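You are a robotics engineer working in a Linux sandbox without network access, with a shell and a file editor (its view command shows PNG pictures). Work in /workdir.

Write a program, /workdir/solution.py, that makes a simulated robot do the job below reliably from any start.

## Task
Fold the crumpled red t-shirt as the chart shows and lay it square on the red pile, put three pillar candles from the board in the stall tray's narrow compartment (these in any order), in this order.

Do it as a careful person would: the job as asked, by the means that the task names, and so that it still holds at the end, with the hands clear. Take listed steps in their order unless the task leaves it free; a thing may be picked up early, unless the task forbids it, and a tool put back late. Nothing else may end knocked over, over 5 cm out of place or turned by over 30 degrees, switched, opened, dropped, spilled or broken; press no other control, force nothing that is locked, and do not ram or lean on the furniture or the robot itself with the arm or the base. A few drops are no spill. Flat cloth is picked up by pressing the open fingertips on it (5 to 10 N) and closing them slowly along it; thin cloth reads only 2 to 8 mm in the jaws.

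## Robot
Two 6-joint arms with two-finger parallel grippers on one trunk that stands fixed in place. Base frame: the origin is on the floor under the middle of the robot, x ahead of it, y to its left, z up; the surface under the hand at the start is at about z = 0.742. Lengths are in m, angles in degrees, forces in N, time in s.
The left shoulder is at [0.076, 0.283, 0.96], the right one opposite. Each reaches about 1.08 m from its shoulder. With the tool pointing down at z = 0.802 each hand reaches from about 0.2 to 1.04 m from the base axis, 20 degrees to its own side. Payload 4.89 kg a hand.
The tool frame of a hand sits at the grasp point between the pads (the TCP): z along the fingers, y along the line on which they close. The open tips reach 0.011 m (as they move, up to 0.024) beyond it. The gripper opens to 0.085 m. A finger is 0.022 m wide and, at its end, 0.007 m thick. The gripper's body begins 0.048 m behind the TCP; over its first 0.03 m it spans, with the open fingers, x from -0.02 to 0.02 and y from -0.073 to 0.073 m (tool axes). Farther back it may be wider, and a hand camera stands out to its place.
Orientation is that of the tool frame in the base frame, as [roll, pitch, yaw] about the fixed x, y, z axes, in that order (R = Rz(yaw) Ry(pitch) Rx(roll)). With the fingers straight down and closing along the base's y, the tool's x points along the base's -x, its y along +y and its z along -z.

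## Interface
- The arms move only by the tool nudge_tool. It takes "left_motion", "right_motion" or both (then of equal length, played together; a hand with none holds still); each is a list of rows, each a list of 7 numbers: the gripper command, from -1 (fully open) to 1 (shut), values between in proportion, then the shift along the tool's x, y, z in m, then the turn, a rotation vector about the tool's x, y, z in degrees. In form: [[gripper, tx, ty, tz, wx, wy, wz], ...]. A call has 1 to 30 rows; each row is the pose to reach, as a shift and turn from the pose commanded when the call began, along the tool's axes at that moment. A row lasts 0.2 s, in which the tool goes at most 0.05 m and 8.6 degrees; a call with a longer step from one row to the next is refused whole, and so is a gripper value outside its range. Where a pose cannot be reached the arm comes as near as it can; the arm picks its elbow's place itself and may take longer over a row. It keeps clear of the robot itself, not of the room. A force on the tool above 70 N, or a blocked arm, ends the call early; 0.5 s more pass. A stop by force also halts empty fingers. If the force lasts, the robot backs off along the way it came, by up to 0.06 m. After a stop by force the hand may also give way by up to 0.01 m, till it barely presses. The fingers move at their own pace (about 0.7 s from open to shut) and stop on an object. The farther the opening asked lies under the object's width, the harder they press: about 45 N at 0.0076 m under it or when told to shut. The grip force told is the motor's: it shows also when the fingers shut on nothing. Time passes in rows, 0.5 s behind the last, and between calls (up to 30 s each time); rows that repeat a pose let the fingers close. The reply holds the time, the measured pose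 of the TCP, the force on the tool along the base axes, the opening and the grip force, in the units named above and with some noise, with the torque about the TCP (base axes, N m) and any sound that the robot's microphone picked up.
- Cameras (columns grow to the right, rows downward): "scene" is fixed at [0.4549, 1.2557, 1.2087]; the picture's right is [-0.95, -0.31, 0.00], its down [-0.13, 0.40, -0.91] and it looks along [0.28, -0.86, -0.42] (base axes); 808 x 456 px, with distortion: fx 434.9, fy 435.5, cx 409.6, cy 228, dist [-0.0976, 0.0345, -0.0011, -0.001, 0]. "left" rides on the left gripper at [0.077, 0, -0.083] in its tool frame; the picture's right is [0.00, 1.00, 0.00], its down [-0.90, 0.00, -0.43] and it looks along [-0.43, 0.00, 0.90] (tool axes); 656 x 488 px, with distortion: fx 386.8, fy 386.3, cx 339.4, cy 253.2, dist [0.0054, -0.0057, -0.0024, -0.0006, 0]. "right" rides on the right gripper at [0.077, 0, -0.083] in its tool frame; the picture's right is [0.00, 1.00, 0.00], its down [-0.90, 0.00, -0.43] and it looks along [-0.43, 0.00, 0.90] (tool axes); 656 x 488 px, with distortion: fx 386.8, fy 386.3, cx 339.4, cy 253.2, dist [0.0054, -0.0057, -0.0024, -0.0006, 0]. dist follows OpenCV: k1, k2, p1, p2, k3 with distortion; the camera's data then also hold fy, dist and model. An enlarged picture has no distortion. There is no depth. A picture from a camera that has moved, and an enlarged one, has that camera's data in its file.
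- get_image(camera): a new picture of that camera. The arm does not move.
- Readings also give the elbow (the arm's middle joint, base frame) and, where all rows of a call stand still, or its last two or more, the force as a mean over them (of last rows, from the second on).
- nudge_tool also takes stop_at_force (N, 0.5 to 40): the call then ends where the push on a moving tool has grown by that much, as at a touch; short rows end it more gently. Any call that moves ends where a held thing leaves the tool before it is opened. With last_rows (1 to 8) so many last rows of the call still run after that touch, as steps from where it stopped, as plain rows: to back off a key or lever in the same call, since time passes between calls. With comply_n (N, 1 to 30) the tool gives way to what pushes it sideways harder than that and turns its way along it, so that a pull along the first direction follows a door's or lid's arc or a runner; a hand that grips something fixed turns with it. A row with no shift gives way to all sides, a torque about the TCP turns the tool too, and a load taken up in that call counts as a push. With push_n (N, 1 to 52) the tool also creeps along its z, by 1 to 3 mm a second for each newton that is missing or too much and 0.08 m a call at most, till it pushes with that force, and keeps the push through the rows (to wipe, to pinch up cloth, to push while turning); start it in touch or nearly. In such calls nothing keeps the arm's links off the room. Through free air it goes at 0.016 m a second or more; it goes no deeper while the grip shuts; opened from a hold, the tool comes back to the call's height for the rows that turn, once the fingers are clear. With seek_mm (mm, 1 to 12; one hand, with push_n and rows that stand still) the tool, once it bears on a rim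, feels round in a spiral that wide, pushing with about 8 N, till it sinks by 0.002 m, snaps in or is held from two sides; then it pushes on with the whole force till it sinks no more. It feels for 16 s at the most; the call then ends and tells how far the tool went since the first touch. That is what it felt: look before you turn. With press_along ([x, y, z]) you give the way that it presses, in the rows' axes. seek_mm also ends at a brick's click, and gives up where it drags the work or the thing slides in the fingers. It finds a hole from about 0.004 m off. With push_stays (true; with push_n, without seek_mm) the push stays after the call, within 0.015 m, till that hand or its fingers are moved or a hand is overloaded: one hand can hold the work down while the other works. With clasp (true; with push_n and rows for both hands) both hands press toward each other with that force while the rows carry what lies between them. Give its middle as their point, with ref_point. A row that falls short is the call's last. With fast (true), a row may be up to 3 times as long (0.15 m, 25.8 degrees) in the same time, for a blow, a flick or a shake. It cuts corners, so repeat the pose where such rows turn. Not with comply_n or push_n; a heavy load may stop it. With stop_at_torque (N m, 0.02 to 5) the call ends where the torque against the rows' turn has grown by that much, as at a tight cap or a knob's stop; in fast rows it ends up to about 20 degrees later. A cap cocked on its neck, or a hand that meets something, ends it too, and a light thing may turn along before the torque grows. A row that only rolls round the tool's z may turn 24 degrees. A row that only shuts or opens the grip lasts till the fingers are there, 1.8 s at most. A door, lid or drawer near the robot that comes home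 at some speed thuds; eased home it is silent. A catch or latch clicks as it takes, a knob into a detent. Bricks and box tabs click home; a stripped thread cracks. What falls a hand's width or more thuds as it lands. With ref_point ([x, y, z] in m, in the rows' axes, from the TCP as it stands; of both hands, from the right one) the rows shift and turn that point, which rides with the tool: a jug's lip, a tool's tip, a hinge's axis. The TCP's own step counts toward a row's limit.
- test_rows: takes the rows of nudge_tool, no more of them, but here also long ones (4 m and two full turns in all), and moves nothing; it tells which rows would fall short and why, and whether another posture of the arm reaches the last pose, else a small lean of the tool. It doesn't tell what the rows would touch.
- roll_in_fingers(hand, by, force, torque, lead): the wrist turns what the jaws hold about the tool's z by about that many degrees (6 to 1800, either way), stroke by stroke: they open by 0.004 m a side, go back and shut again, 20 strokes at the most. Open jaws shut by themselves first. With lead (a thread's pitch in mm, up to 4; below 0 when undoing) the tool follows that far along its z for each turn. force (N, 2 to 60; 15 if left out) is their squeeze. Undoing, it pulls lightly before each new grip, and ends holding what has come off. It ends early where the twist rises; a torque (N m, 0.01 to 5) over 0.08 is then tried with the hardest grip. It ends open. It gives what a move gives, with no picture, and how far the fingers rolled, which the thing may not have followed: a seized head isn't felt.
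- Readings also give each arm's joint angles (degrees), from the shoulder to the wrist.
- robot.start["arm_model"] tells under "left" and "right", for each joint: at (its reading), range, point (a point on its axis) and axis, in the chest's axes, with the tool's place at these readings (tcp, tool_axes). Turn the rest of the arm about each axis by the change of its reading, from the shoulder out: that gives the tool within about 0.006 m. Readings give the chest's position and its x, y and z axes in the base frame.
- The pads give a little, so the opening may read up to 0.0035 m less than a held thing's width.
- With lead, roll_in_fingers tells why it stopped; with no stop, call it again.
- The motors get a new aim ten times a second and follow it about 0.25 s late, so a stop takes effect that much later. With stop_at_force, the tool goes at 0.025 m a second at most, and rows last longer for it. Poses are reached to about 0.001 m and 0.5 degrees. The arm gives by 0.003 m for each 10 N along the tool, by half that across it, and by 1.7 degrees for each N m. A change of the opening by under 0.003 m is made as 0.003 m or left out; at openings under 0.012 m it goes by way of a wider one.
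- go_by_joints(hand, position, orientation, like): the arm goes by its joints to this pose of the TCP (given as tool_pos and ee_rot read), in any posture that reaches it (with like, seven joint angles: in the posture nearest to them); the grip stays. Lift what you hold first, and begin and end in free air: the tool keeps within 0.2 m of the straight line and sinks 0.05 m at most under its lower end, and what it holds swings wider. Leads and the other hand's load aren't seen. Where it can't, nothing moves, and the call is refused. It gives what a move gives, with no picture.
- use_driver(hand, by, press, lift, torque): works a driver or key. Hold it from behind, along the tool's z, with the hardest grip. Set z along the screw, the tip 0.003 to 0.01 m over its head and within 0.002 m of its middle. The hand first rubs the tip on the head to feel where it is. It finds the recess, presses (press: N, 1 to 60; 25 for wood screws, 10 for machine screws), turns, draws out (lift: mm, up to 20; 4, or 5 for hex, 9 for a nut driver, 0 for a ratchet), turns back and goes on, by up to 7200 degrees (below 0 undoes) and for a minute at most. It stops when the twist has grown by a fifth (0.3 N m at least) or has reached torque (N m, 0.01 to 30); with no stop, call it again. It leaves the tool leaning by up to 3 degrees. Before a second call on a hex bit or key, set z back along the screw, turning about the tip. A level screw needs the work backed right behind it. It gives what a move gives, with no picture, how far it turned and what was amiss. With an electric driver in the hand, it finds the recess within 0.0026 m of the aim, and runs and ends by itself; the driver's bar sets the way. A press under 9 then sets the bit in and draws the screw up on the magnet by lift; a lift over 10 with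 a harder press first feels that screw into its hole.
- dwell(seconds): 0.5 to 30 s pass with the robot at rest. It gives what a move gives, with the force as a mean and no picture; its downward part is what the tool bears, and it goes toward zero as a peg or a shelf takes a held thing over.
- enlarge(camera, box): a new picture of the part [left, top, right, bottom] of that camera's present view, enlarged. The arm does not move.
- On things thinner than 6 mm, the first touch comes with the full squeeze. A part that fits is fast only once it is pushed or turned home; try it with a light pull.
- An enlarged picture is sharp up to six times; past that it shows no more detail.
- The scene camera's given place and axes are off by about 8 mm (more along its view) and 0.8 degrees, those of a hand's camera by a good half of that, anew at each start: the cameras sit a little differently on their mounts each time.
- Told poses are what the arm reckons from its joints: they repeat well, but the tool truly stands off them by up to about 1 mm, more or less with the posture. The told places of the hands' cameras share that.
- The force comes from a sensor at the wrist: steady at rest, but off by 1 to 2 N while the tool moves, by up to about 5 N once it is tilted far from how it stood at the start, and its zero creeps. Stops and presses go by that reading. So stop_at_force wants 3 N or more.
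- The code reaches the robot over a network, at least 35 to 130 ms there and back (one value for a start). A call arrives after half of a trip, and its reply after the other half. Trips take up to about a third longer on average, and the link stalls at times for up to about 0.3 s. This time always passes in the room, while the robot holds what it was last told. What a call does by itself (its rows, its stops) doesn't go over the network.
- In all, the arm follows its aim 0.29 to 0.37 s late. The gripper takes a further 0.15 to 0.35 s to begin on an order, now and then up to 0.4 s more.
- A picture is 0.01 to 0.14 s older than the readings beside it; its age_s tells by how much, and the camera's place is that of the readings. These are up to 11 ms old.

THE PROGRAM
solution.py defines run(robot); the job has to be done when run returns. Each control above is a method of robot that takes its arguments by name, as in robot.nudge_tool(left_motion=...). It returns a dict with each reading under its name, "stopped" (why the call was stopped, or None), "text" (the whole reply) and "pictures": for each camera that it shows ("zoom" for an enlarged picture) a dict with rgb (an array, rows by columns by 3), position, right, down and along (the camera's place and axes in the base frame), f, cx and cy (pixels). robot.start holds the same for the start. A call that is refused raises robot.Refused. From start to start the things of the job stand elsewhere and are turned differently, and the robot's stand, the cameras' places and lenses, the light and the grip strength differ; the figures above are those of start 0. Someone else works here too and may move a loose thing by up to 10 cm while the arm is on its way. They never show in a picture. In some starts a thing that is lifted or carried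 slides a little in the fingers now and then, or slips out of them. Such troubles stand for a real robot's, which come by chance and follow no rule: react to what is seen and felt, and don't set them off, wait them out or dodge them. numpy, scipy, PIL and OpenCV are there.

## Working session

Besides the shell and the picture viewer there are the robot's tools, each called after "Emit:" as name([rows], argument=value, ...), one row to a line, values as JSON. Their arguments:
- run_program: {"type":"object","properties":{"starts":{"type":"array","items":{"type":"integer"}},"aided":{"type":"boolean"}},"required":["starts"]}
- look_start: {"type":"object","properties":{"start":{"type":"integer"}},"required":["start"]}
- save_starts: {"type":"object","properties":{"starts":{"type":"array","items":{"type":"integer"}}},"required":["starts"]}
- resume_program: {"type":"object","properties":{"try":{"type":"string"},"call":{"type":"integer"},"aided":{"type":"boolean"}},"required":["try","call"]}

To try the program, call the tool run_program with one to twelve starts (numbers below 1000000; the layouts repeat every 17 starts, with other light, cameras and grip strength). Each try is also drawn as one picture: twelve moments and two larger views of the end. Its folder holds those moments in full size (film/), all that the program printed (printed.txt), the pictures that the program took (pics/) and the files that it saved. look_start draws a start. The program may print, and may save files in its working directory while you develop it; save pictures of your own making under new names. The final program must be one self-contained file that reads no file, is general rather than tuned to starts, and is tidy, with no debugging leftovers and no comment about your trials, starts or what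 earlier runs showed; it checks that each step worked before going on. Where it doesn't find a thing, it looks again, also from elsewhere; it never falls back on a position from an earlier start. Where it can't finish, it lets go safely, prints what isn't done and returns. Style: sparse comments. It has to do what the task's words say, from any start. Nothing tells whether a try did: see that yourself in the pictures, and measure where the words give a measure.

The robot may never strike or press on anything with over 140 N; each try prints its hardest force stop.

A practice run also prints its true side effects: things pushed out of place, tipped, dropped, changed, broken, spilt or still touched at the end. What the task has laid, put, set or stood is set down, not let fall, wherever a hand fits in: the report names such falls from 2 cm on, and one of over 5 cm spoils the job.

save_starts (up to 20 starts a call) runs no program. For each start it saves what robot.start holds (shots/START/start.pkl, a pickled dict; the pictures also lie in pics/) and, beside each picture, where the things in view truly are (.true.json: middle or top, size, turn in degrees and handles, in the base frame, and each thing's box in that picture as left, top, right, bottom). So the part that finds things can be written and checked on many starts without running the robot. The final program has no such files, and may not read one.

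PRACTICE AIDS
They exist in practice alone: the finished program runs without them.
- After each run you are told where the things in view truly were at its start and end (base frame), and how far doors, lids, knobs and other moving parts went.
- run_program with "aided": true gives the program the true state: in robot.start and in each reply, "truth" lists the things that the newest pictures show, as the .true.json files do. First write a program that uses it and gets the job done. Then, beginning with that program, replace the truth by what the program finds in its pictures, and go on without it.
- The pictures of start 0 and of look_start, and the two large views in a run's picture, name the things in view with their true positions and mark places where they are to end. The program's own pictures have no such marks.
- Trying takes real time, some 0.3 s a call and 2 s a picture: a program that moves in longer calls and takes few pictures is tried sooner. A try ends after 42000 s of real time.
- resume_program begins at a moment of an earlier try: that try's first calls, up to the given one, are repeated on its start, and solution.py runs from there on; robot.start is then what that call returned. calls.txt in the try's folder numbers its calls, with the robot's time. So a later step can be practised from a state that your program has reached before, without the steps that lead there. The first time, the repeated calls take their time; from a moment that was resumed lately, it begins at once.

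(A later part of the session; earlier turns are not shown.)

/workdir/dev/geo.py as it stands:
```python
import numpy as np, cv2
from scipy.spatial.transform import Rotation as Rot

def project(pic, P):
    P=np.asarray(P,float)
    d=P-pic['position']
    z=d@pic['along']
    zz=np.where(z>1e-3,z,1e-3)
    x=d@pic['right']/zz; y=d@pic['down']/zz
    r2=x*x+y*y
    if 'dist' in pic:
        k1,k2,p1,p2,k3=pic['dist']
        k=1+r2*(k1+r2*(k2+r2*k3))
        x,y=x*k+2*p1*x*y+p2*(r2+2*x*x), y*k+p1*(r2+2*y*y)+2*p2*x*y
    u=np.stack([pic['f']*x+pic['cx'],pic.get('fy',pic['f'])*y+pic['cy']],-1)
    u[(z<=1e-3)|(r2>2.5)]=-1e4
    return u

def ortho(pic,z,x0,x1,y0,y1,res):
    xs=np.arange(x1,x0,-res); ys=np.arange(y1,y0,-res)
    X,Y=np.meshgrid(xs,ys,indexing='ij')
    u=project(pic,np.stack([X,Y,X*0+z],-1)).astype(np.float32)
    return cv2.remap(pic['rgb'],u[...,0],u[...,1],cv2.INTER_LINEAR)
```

View /tmp/a.png

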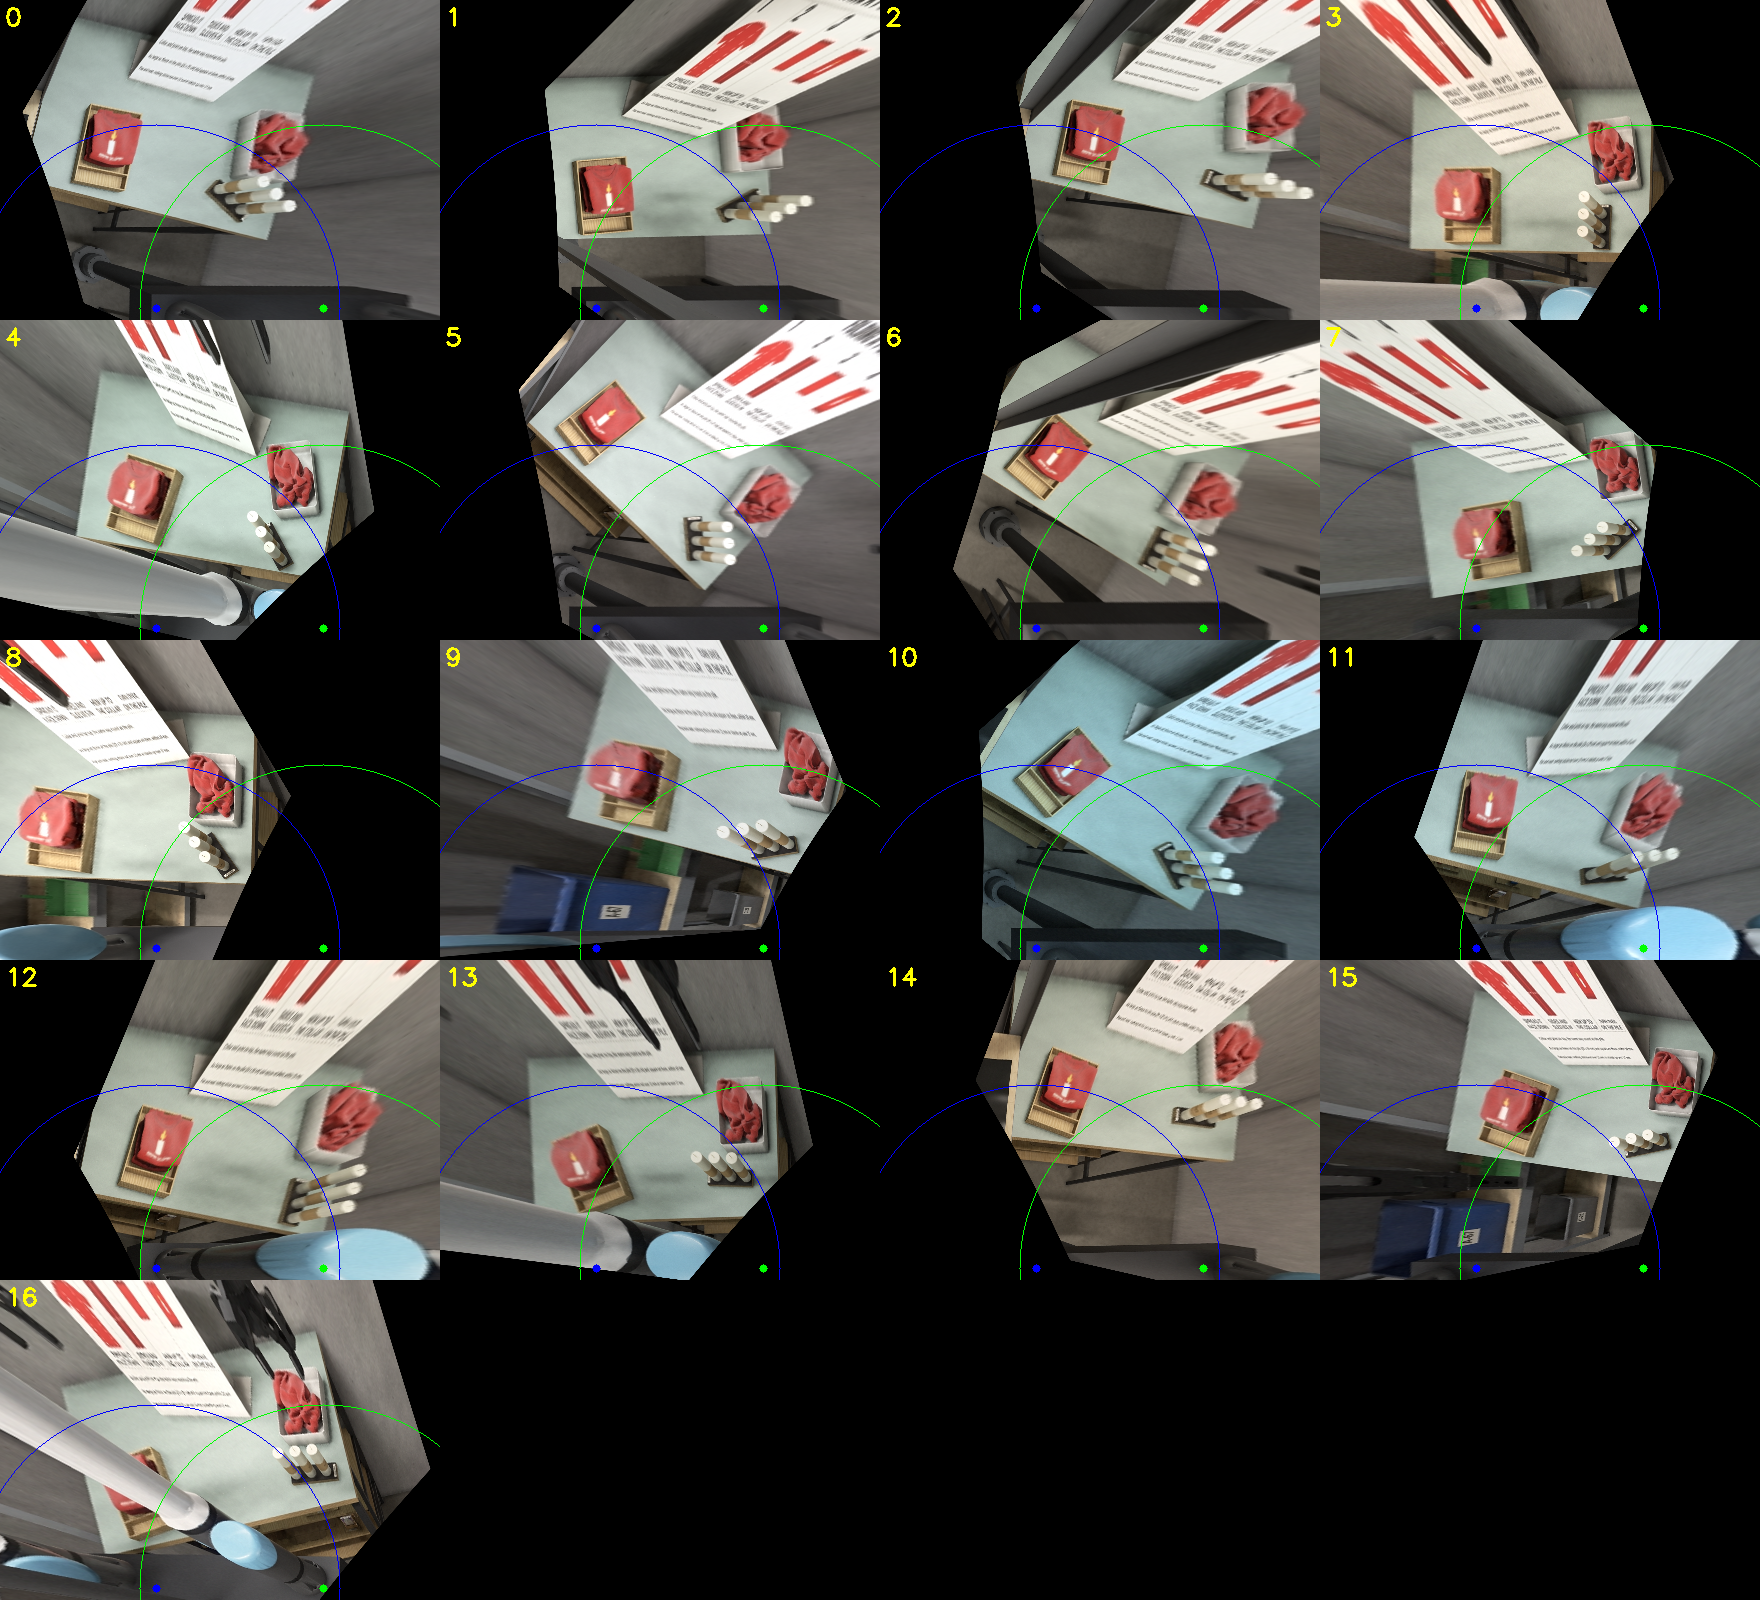

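```bash
cd /workdir/dev && cat > base.py <<'EOF'
import time, pickle
import numpy as np, cv2
from scipy.spatial.transform import Rotation as Rot
from geo import project
np.set_printoptions(precision=3, suppress=True, linewidth=200)
HANDS=('left','right')
UP=np.array([0,0,1.])
BASE={'left':np.array([.06,.42,.96]),'right':np.array([.06,-.42,.96])}
def unit(v):
    v=np.asarray(v,float); return v/(np.linalg.norm(v)+1e-12)
def down(yaw=0, lean=0, toward=0):
    """fingers down; yaw: camera looks along that azimuth; tips lean toward azimuth"""
    R=Rot.from_euler('z',yaw,degrees=True).as_matrix()@np.diag([-1.,1,-1])
    a=np.radians(toward)
    return Rot.from_rotvec(np.radians(lean)*np.array([np.sin(a),-np.cos(a),0])).as_matrix()@R
CAM_P=np.array([.077,0,-.083]); CAM_R=np.array([[0,1,0],[-.9033,0,-.4289],[-.4289,0,.9033]]).T
def cam_pose(eye,target,downhint):
    a=unit(np.array(target,float)-eye); d=unit(downhint-a*(a@np.array(downhint,float))); r=np.cross(d,a)
    R=np.stack([r,d,a],1)@CAM_R.T
    R=Rot.from_matrix(R).as_matrix()
    return np.array(eye)-R@CAM_P,R
def gcmd(w): return float(np.clip(1-2*w/.085,-1,1))
class Bot:
    def __init__(s,robot):
        s.r=robot; s.last=robot.start
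        if 'left_tool_pos' not in s.last: s.last=robot.dwell(seconds=.5)
        s.p={}; s.R={}; s.w={}
        for h in HANDS:
            s.sync(h); s.w[h]=0 if s.last[h+'_finger_force']>5 else s.last[h+'_gripper_width']
        s.n=0; s.t0=time.time(); s.truth={}
        s.note(robot.start)
    def note(s,r):
        for t in r.get('truth') or []: s.truth[t['name']]=t
    def sync(s,h):
        s.p[h]=np.array(s.last[h+'_tool_pos']); s.R[h]=Rot.from_euler('xyz',s.last[h+'_ee_rot'],degrees=True).as_matrix()
    def pos(s,h): return np.array(s.last[h+'_tool_pos'])
    def say(s,tag,hs=HANDS):
        L=s.last
        print(f"[{tag}] t={L['time']} real={time.time()-s.t0:.0f} stop={L['stopped']}", *[f"{h[0]}: p={L[h+'_tool_pos']} F={L.get(h+'_mean force',L[h+'_ft_force'])} w={L[h+'_gripper_width']} g={L[h+'_finger_force']}" for h in hs], [l for l in L['text'].split('\n') if not l.startswith(('time','left_','right_','chest','left joints','right joints'))],flush=True)
    def play(s,tr,**kw):
        """tr: hand -> list of (p,R,w), one a row"""
        n=len(next(iter(tr.values())))
        for i in range(0,n,30):
            a={}
            for h,t in tr.items():
                a[h+'_motion']=[[gcmd(w),*map(float,s.R[h].T@(p-s.p[h])),*map(float,Rot.from_matrix(s.R[h].T@R).as_rotvec(degrees=True))] for p,R,w in t[i:i+30]]
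            s.last=s.r.nudge_tool(**a,**kw)
            for h,t in tr.items():
                s.p[h],s.R[h],s.w[h]=t[i:i+30][-1]
                if s.last['stopped'] or 'push_n' in kw or np.linalg.norm(s.last[h+'_ft_force'])<4 or np.linalg.norm(s.p[h]-s.pos(h))>.01: s.sync(h)
            if s.last['stopped']: break
        s.say('move',tuple(tr))
        return s.last
    def rows(s,*steps,v=.2,turn=40):
        """steps: dict hand->(p,R,w) (None keeps); optional 'n' rows,'v'"""
        hs=[h for h in HANDS if any(h in st for st in steps)]
        cur={h:(s.p[h],s.R[h],s.w[h]) for h in hs}; tr={h:[] for h in hs}
        for st in steps:
            nx={h:tuple(c if x is None else x for c,x in zip(cur[h],(tuple(st.get(h,()))+(None,)*3)[:3])) for h in hs}
            nx={h:(np.array(x[0],float),x[1],x[2]) for h,x in nx.items()}
            rv={h:Rot.from_matrix(cur[h][1].T@nx[h][1]).as_rotvec() for h in hs}
            n=max([st.get('n',1)]+[int(np.ceil(max(np.linalg.norm(nx[h][0]-cur[h][0])/(st.get('v',v)*.2),np.degrees(np.linalg.norm(rv[h]))/(turn*.2)))) for h in hs])
            for k in range(1,n+1):
                f=k/n
                for h in hs: tr[h].append((cur[h][0]+f*(nx[h][0]-cur[h][0]),cur[h][1]@Rot.from_rotvec(f*rv[h]).as_matrix(),cur[h][2]+f*(nx[h][2]-cur[h][2])))
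            cur=nx
        return tr
    def move(s,*steps,v=.2,turn=40,**kw):
        return s.play(s.rows(*steps,v=v,turn=turn),**kw)
    def pic(s,c,tag=''):
        r=s.r.get_image(camera=c); s.note(r)
        p=r['pictures'][c]; s.n+=1
        pickle.dump(dict(p,truth=r.get('truth'),tag=tag),open(f'p{s.n:03d}.pkl','wb'))
        t=[t for t in r.get('truth') or [] if t['name']=='red t-shirt']
        print('pic',s.n,c,tag,t and {k:t[0].get(k) for k in('own_corners','neck','lies_open','top_z')})
        return p
EOF
cat > sheet.py <<'EOF'
import sys,glob,pickle,cv2,numpy as np,os
# sheet.py RUN [cols] [width] [ids...]
run=sorted(glob.glob(f'/workdir/runs/{sys.argv[1]}*'))[-1] if sys.argv[1]!='last' else sorted(glob.glob('/workdir/runs/*'))[-1]
cols=int(sys.argv[2]) if len(sys.argv)>2 else 3
W=int(sys.argv[3]) if len(sys.argv)>3 else 520
fs=sorted(glob.glob(run+'/p[0-9]*.pkl'))
if len(sys.argv)>4: fs=[run+f'/p{int(i):03d}.pkl' for i in sys.argv[4:]]
H=W*3//4
ims=[]
for f in fs:
    p=pickle.load(open(f,'rb')); im=p['rgb'][:,:,::-1]
    k=min(W/im.shape[1],H/im.shape[0]); im=cv2.resize(im,None,fx=k,fy=k,interpolation=cv2.INTER_AREA)[:H,:W]
    c=np.zeros((H,W,3),np.uint8); c[:im.shape[0],:im.shape[1]]=im
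    cv2.putText(c,os.path.basename(f)[1:4]+' '+p.get('tag',''),(5,18),0,.55,(0,255,255),2); ims.append(c)
while len(ims)%cols: ims.append(c*0)
cv2.imwrite('/tmp/a.png',np.vstack([np.hstack(ims[j:j+cols]) for j in range(0,len(ims),cols)]))
print(run,len(fs))
EOF
cat > ../solution.py <<'EOF'
import sys; sys.path.insert(0,'/workdir/dev')
from base import *
def run(robot):
    b=Bot(robot)
    s=b.truth['red t-shirt']; c=np.array(s['centre']); print(s)
    zt=.742
    b.move({'right':cam_pose(c+[0,0,.25],c,[1,0,0])})
    b.pic('right','heap')
    g=np.array(s['own_corners'][1]); g[:2]+=.015*unit((c-g)[:2])
    b.move({'right':([g[0],g[1],.85],down(90),.05)})
    b.move({'right':([g[0],g[1],.79],)})
    b.move({'right':([g[0],g[1],.75],)},stop_at_force=5)
    b.move({'right':(None,None,0),'n':8},{'n':3},push_n=6)
    b.pic('right','grasp')
    b.move({'right':([g[0]-.1,g[1],1.3],down(0,30,0))},{'right':([.55,.0,1.5],down(30,80,30))})
    b.pic('scene')
    b.move({'left':cam_pose(np.array([.5,.55,1.2]),[.55,0,1.15],[0,0,1])})
    b.pic('left')
    b.last=robot.dwell(seconds=2); b.say('dwell')
    b.pic('left')
    b.pic('right')
EOF
```

```text
(no output)
```

Emit:
run_program(starts=[3], aided=true)

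```text
start 3: the program ran to its end; ended at 31 s after 14 calls; force stops 0; side effects: shop tee is still touched; picture: runs/003_start3/film.png
truly, at the start (base frame, m): red t-shirt middle [0.814, -0.25, 0.769], its own corners (two of the hem, then the upper outer ends) [[0.799, -0.33, 0.747], [0.701, -0.188, 0.747], [0.83, -0.183, 0.747], [0.83, -0.269, 0.747]], the middle of its top edge [0.832, -0.18, 0.748], 19% lying open; pillar candle middle [0.458, -0.192, 0.788], turned 88.0 degrees; stall tray's narrow compartment top [0.419, 0.458, 0.748], turned -89.0 degrees; pillar candle middle [0.53, -0.194, 0.788], turned 88.0 degrees; pillar candle middle [0.386, -0.19, 0.788], turned 88.0 degrees; board middle [0.468, -0.192, 0.746], turned 88.0 degrees; plastic tray middle [0.796, -0.266, 0.76], turned -82.0 degrees; folded red t-shirt middle [0.594, 0.46, 0.779], turned -89.0 degrees
truly, at the end (base frame, m): red t-shirt middle [0.564, 0.003, 1.186], its own corners (two of the hem, then the upper outer ends) [[0.56, 0.018, 1.167], [0.565, 0.008, 1.503], [0.529, -0.013, 1.131], [0.522, -0.037, 0.936]], the middle of its top edge [0.616, 0.068, 1.036], 11% lying open; pillar candle middle [0.458, -0.192, 0.788], turned 88.0 degrees; stall tray's narrow compartment top [0.419, 0.458, 0.748], turned -89.0 degrees; pillar candle middle [0.53, -0.194, 0.788], turned 88.0 degrees; pillar candle middle [0.386, -0.19, 0.788], turned 88.0 degrees
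8, 0.748]}
[move] t=3.1 real=2 stop=None r: p=[0.8338, -0.2542, 0.9163] F=[0.3, -0.3, 0.4] w=0.0851 g=0.1 ['right hand out of reach, approached as far as the arm can: row 10 (row 10: joint 3 at its end (1 is at the shoulder); short by 0.016 m and 1.0 degrees)']
pic 1 right heap {'own_corners': [[0.799, -0.33, 0.747], [0.701, -0.188, 0.747], [0.83, -0.183, 0.747], [0.83, -0.269, 0.747]], 'neck': [0.832, -0.18, 0.748], 'lies_open': 0.19, 'top_z': 0.804}
[move] t=6.3 real=4 stop=None r: p=[0.7143, -0.1942, 0.85] F=[-0.2, -1.1, 0.0] w=0.0507 g=0.0 []
[move] t=7.4 real=5 stop=None r: p=[0.7144, -0.1956, 0.7899] F=[-0.3, 0.2, 0.4] w=0.0507 g=0.1 []
[move] t=9.4 real=16 stop=stopped in row 1 (right hand): the force on the tool changed by as much as was asked; the commanded pose now lies on the row's line, as far along as the tool got r: p=[0.7145, -0.1958, 0.768] F=[-1.8, -0.4, 3.4] w=0.0435 g=0.5 ["stopped in row 1 (right hand): the force on the tool changed by as much as was asked; the commanded pose now lies on the row's line, as far along as the tool got"]
[move] t=19.3 real=95 stop=None r: p=[0.714, -0.1954, 0.77] F=[-1.3, -0.59, 6.29] w=0.0044 g=4.5 []
pic 2 right grasp {'own_corners': [[0.808, -0.33, 0.747], [0.715, -0.185, 0.755], [0.84, -0.183, 0.747], [0.839, -0.269, 0.747]], 'neck': [0.841, -0.18, 0.747], 'lies_open': 0.19, 'top_z': 0.805}
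[move] t=24.5 real=135 stop=None r: p=[0.5497, 0.0001, 1.4978] F=[-1.6, 0.4, -2.6] w=0.0029 g=23.7 []
pic 3 scene  {'own_corners': [[0.562, 0.018, 1.167], [0.564, 0.008, 1.503], [0.53, -0.015, 1.131], [0.518, -0.029, 0.937]], 'neck': [0.611, 0.093, 1.042], 'lies_open': 0.09, 'top_z': 1.509}
[move] t=27.9 real=156 stop=None l: p=[0.5098, 0.4393, 1.2243] F=[-3.4, -0.4, -1.7] w=0.0851 g=0.1 []
pic 4 left  {'own_corners': [[0.56, 0.018, 1.167], [0.565, 0.008, 1.503], [0.529, -0.012, 1.131], [0.521, -0.035, 0.936]], 'neck': [0.619, 0.066, 1.036], 'lies_open': 0.11, 'top_z': 1.509}
[dwell] t=30.5 real=172 stop=None l: p=[0.51, 0.4395, 1.224] F=[-3.72, -0.3, -2.16] w=0.0851 g=0.1 r: p=[0.5501, -0.0001, 1.4978] F=[-1.91, 0.89, -2.45] w=0.0029 g=24.3 []
pic 5 left  {'own_corners': [[0.56, 0.018, 1.167], [0.565, 0.008, 1.503], [0.529, -0.013, 1.131], [0.522, -0.038, 0.936]], 'neck': [0.616, 0.068, 1.036], 'lies_open': 0.11, 'top_z': 1.509}
pic 6 right  {'own_corners': [[0.56, 0.018, 1.167], [0.565, 0.008, 1.503], [0.529, -0.013, 1.131], [0.522, -0.037, 0.936]], 'neck': [0.616, 0.068, 1.036], 'lies_open': 0.11, 'top_z': 1.509}
```

```bash
cd /workdir && python3 dev/sheet.py last; cut -c1-420 $(ls -d runs/* | tail -1)/printed.txt
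```

```text
/workdir/runs/003_start3 6
{'name': 'red t-shirt', 'centre': [0.814, -0.25, 0.769], 'corners': [[0.69, -0.187, 0.749], [0.699, -0.323, 0.759], [0.838, -0.353, 0.747], [0.891, -0.174, 0.759]], 'top_z': 0.804, 'own_corners': [[0.799, -0.33, 0.747], [0.701, -0.188, 0.747], [0.83, -0.183, 0.747], [0.83, -0.269, 0.747]], 'lies_open': 0.19, 'neck': [0.832, -0.18, 0.748]}
[move] t=3.1 real=2 stop=None r: p=[0.8338, -0.2542, 0.9163] F=[0.3, -0.3, 0.4] w=0.0851 g=0.1 ['right hand out of reach, approached as far as the arm can: row 10 (row 10: joint 3 at its end (1 is at the shoulder); short by 0.016 m and 1.0 degrees)']
pic 1 right heap {'own_corners': [[0.799, -0.33, 0.747], [0.701, -0.188, 0.747], [0.83, -0.183, 0.747], [0.83, -0.269, 0.747]], 'neck': [0.832, -0.18, 0.748], 'lies_open': 0.19, 'top_z': 0.804}
[move] t=6.3 real=4 stop=None r: p=[0.7143, -0.1942, 0.85] F=[-0.2, -1.1, 0.0] w=0.0507 g=0.0 []
[move] t=7.4 real=5 stop=None r: p=[0.7144, -0.1956, 0.7899] F=[-0.3, 0.2, 0.4] w=0.0507 g=0.1 []
[move] t=9.4 real=16 stop=stopped in row 1 (right hand): the force on the tool changed by as much as was asked; the commanded pose now lies on the row's line, as far along as the tool got r: p=[0.7145, -0.1958, 0.768] F=[-1.8, -0.4, 3.4] w=0.0435 g=0.5 ["stopped in row 1 (right hand): the force on the tool changed by as much as was asked; the commanded pose now lies on the row's line, as far along as the tool got"]
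[move] t=19.3 real=95 stop=None r: p=[0.714, -0.1954, 0.77] F=[-1.3, -0.59, 6.29] w=0.0044 g=4.5 []
pic 2 right grasp {'own_corners': [[0.808, -0.33, 0.747], [0.715, -0.185, 0.755], [0.84, -0.183, 0.747], [0.839, -0.269, 0.747]], 'neck': [0.841, -0.18, 0.747], 'lies_open': 0.19, 'top_z': 0.805}
[move] t=24.5 real=135 stop=None r: p=[0.5497, 0.0001, 1.4978] F=[-1.6, 0.4, -2.6] w=0.0029 g=23.7 []
pic 3 scene  {'own_corners': [[0.562, 0.018, 1.167], [0.564, 0.008, 1.503], [0.53, -0.015, 1.131], [0.518, -0.029, 0.937]], 'neck': [0.611, 0.093, 1.042], 'lies_open': 0.09, 'top_z': 1.509}
[move] t=27.9 real=156 stop=None l: p=[0.5098, 0.4393, 1.2243] F=[-3.4, -0.4, -1.7] w=0.0851 g=0.1 []
pic 4 left  {'own_corners': [[0.56, 0.018, 1.167], [0.565, 0.008, 1.503], [0.529, -0.012, 1.131], [0.521, -0.035, 0.936]], 'neck': [0.619, 0.066, 1.036], 'lies_open': 0.11, 'top_z': 1.509}
[dwell] t=30.5 real=172 stop=None l: p=[0.51, 0.4395, 1.224] F=[-3.72, -0.3, -2.16] w=0.0851 g=0.1 r: p=[0.5501, -0.0001, 1.4978] F=[-1.91, 0.89, -2.45] w=0.0029 g=24.3 []
pic 5 left  {'own_corners': [[0.56, 0.018, 1.167], [0.565, 0.008, 1.503], [0.529, -0.013, 1.131], [0.522, -0.038, 0.936]], 'neck': [0.616, 0.068, 1.036], 'lies_open': 0.11, 'top_z': 1.509}
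pic 6 right  {'own_corners': [[0.56, 0.018, 1.167], [0.565, 0.008, 1.503], [0.529, -0.013, 1.131], [0.522, -0.037, 0.936]], 'neck': [0.616, 0.068, 1.036], 'lies_open': 0.11, 'top_z': 1.509}
```

View /tmp/a.png

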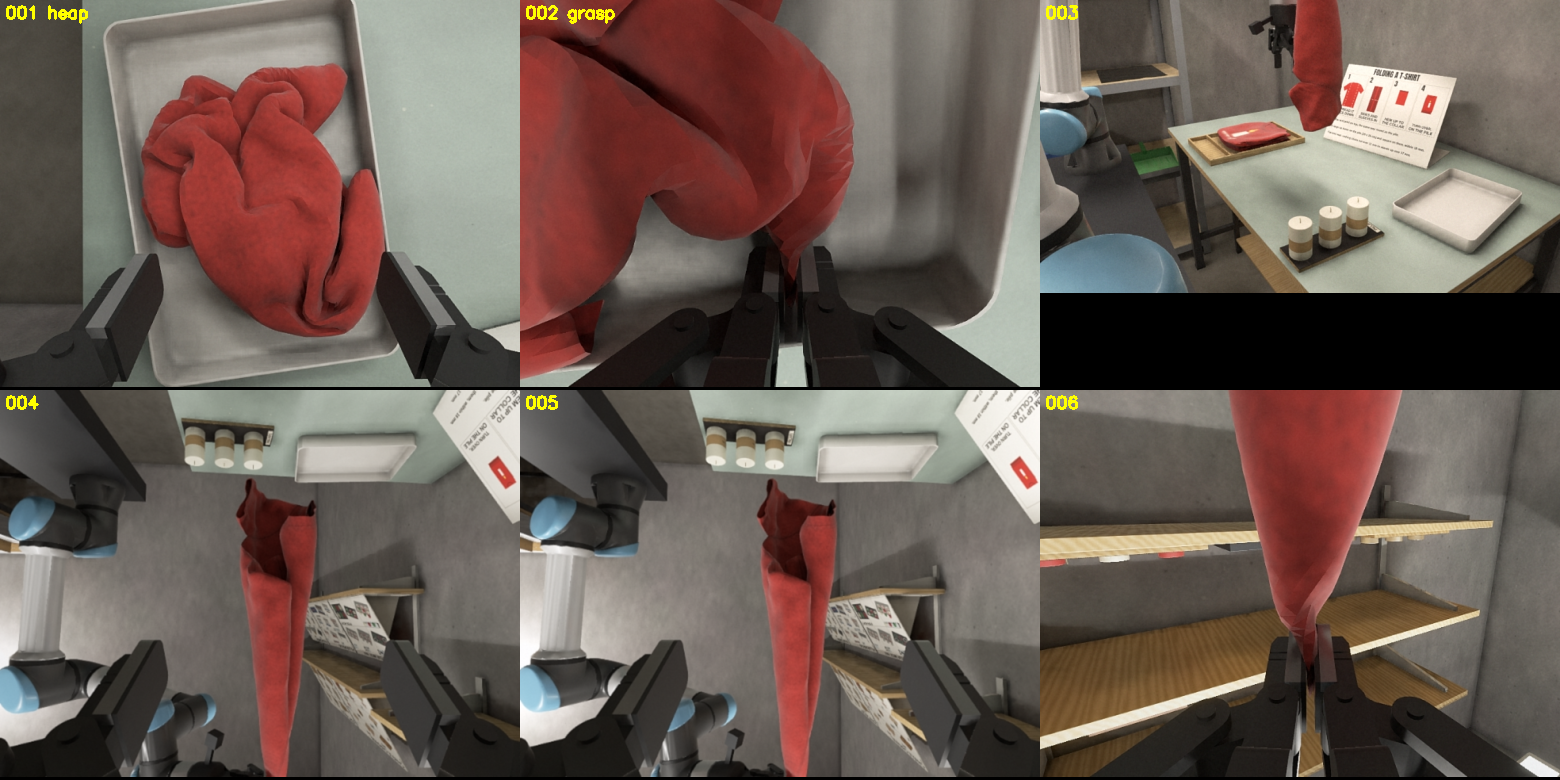

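```bash
cd /workdir && cat runs/003_start3/calls.txt | tail -3 && cat > solution.py <<'EOF'
import sys; sys.path.insert(0,'/workdir/dev')
from base import *
def run(robot):
    b=Bot(robot)
    for az in (100,135,170):
        a=np.radians(az)
        b.move({'left':cam_pose(np.array([.55+.3*np.cos(a),.3*np.sin(a),1.17]),[.55,0,1.12],[0,0,1])})
        b.pic('left',str(az))
EOF
```

```text
12 30.5 s dwell
13 30.5 s get_image
14 30.6 s get_image
```

Emit:
resume_program(try="003_start3", call=14, aided=true)

```text
start 3: the program ran to its end; ended at 37 s after 6 calls; force stops 0; side effects: shop tee is still touched; picture: runs/004_start3/film.png
truly, at the start (base frame, m): red t-shirt middle [0.814, -0.25, 0.769], its own corners (two of the hem, then the upper outer ends) [[0.799, -0.33, 0.747], [0.701, -0.188, 0.747], [0.83, -0.183, 0.747], [0.83, -0.269, 0.747]], the middle of its top edge [0.832, -0.18, 0.748], 19% lying open; pillar candle middle [0.458, -0.192, 0.788], turned 88.0 degrees; stall tray's narrow compartment top [0.419, 0.458, 0.748], turned -89.0 degrees; pillar candle middle [0.53, -0.194, 0.788], turned 88.0 degrees; pillar candle middle [0.386, -0.19, 0.788], turned 88.0 degrees; board middle [0.468, -0.192, 0.746], turned 88.0 degrees; plastic tray middle [0.796, -0.266, 0.76], turned -82.0 degrees; folded red t-shirt middle [0.594, 0.46, 0.779], turned -89.0 degrees
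truly, at the end (base frame, m): red t-shirt middle [0.563, 0.003, 1.187], its own corners (two of the hem, then the upper outer ends) [[0.56, 0.018, 1.167], [0.565, 0.008, 1.504], [0.528, -0.013, 1.131], [0.52, -0.036, 0.936]], the middle of its top edge [0.617, 0.067, 1.036], 10% lying open; pillar candle middle [0.458, -0.192, 0.788], turned 88.0 degrees; stall tray's narrow compartment top [0.419, 0.458, 0.748], turned -89.0 degrees; pillar candle middle [0.53, -0.194, 0.788], turned 88.0 degrees; pillar candle middle [0.386, -0.19, 0.788], turned 88.0 degrees
[move] t=32.8 real=13 stop=None l: p=[0.5162, 0.1846, 1.1862] F=[-3.3, -0.1, -1.0] w=0.0851 g=0.1 []
pic 1 left 100 {'own_corners': [[0.56, 0.018, 1.167], [0.565, 0.008, 1.503], [0.528, -0.011, 1.131], [0.519, -0.035, 0.936]], 'neck': [0.618, 0.067, 1.036], 'lies_open': 0.11, 'top_z': 1.509}
[move] t=34.6 real=23 stop=None l: p=[0.4181, 0.1333, 1.1858] F=[-2.3, -0.8, 0.4] w=0.0851 g=0.0 []
pic 2 left 135 {'own_corners': [[0.56, 0.018, 1.167], [0.564, 0.008, 1.504], [0.528, -0.012, 1.131], [0.519, -0.036, 0.936]], 'neck': [0.616, 0.067, 1.036], 'lies_open': 0.11, 'top_z': 1.509}
[move] t=36.5 real=35 stop=None l: p=[0.3647, 0.0319, 1.1861] F=[-0.1, -0.1, 1.0] w=0.0851 g=0.0 []
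pic 3 left 170 {'own_corners': [[0.56, 0.018, 1.167], [0.565, 0.008, 1.504], [0.528, -0.013, 1.131], [0.52, -0.036, 0.936]], 'neck': [0.617, 0.067, 1.036], 'lies_open': 0.1, 'top_z': 1.509}
```

```bash
cd /workdir; python3 dev/sheet.py last 3 656
```

```text
/workdir/runs/004_start3 3
```

View /tmp/a.png

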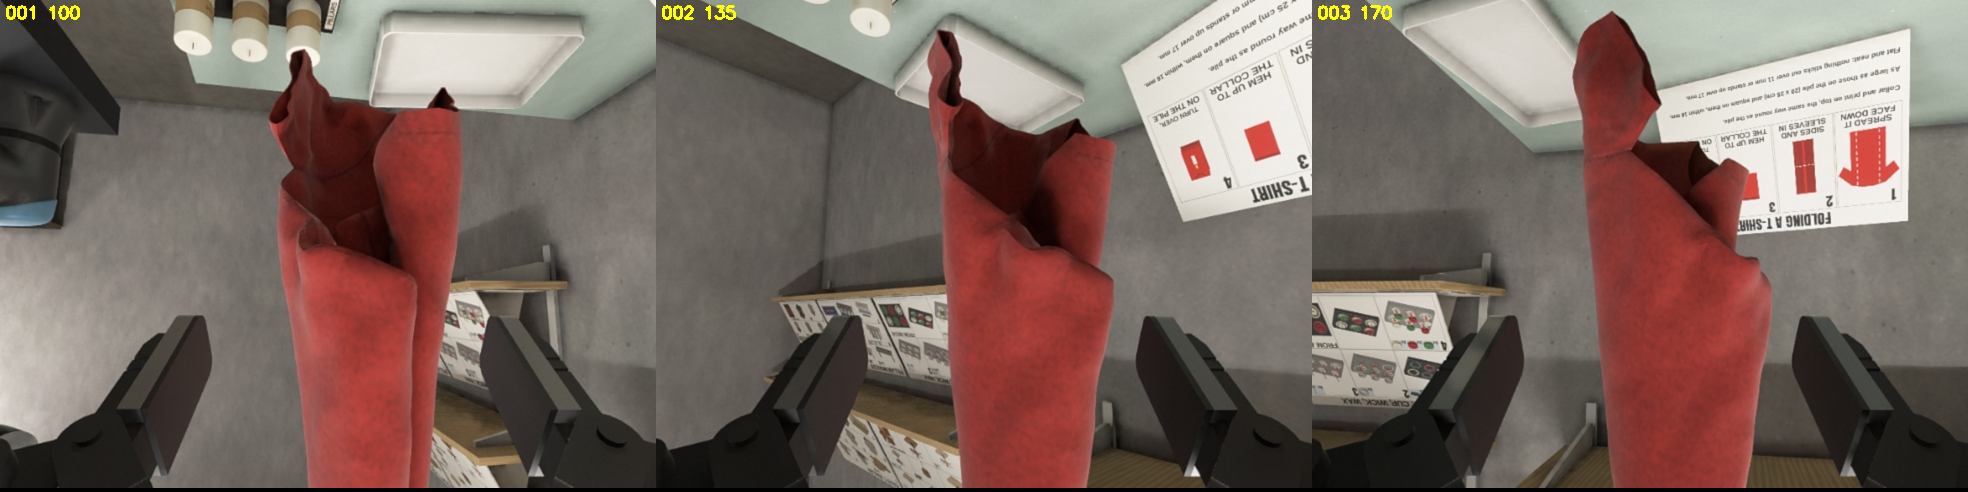

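```bash
cd /workdir && cat > solution.py <<'EOF'
import sys,os; sys.path.insert(0,'/workdir/dev')
from base import *
def run(robot):
    k=int(os.getcwd().split('start')[-1])//17
    b=Bot(robot)
    print('wall',time.time())
    s=b.truth['red t-shirt']; c=np.array(s['centre'])
    zt=b.truth['pillar candle']['foot_top_z'][0]-.009
    g=np.array(s['own_corners'][1]); g[:2]+=.012*unit((c-g)[:2])
    b.move({'right':([g[0],g[1],.87],down(-30),.04)},{'right':([g[0],g[1],zt+.04],)})
    b.move({'right':([g[0],g[1],zt+.027],),'n':2},{'right':(None,None,0),'n':4},{'n':2})
    b.move({'right':([g[0],g[1],1.2],down(0,30,0))},{'right':([.62,.05,1.42],down(35,60,35))},v=.24)
    b.move({'left':([.54,.10,.92],down(-30,45,-30),.06)})
    b.pic('left')
    t=np.array(b.truth['red t-shirt']['own_corners']); t=t[t[:,2].argmin()]
    b.move({'left':(t+[0,0,.012],)},{'left':(None,None,0),'n':3},{'n':2})
    b.pic('left')
    b.move({'left':([.62,.33,1.2],down(0,30,0)),'right':([.62,-.17,1.2],down(0,30,0))})
    b.pic('scene')
    b.move({'left':([.62,.39,1.2],),'right':([.62,-.23,1.2],)},stop_at_force=3)
    b.pic('scene');b.pic('left');b.pic('right')
    yl=b.p['left'][1]-.01; yr=b.p['right'][1]+.01
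    def both(x,z,**kw): return dict({'left':([x,yl,z],),'right':([x,yr,z],)},**kw)
    if k%2:
        b.move(both(.68,1.2,v=.7),both(.56,1.2,v=.7),both(.68,1.2,v=.7),both(.62,1.2,v=.7),fast=True)
        b.pic('scene')
    b.move({'left':([.62,.42,1.14],),'right':([.62+.22,.42-np.sqrt((yl-yr)**2-.22**2),1.14],)})
    d=np.array([-.2,-.085,-.35])
    b.move({h:(b.p[h]+d,) for h in HANDS})
    b.move({'right':(None,None,.04),'n':3},{'right':cam_pose(np.array([.6,.05,1.28]),[.65,.1,zt],[1,0,0])})
    b.pic('scene');b.pic('right')
    print('wall',time.time())
EOF
```

```text
(no output)
```

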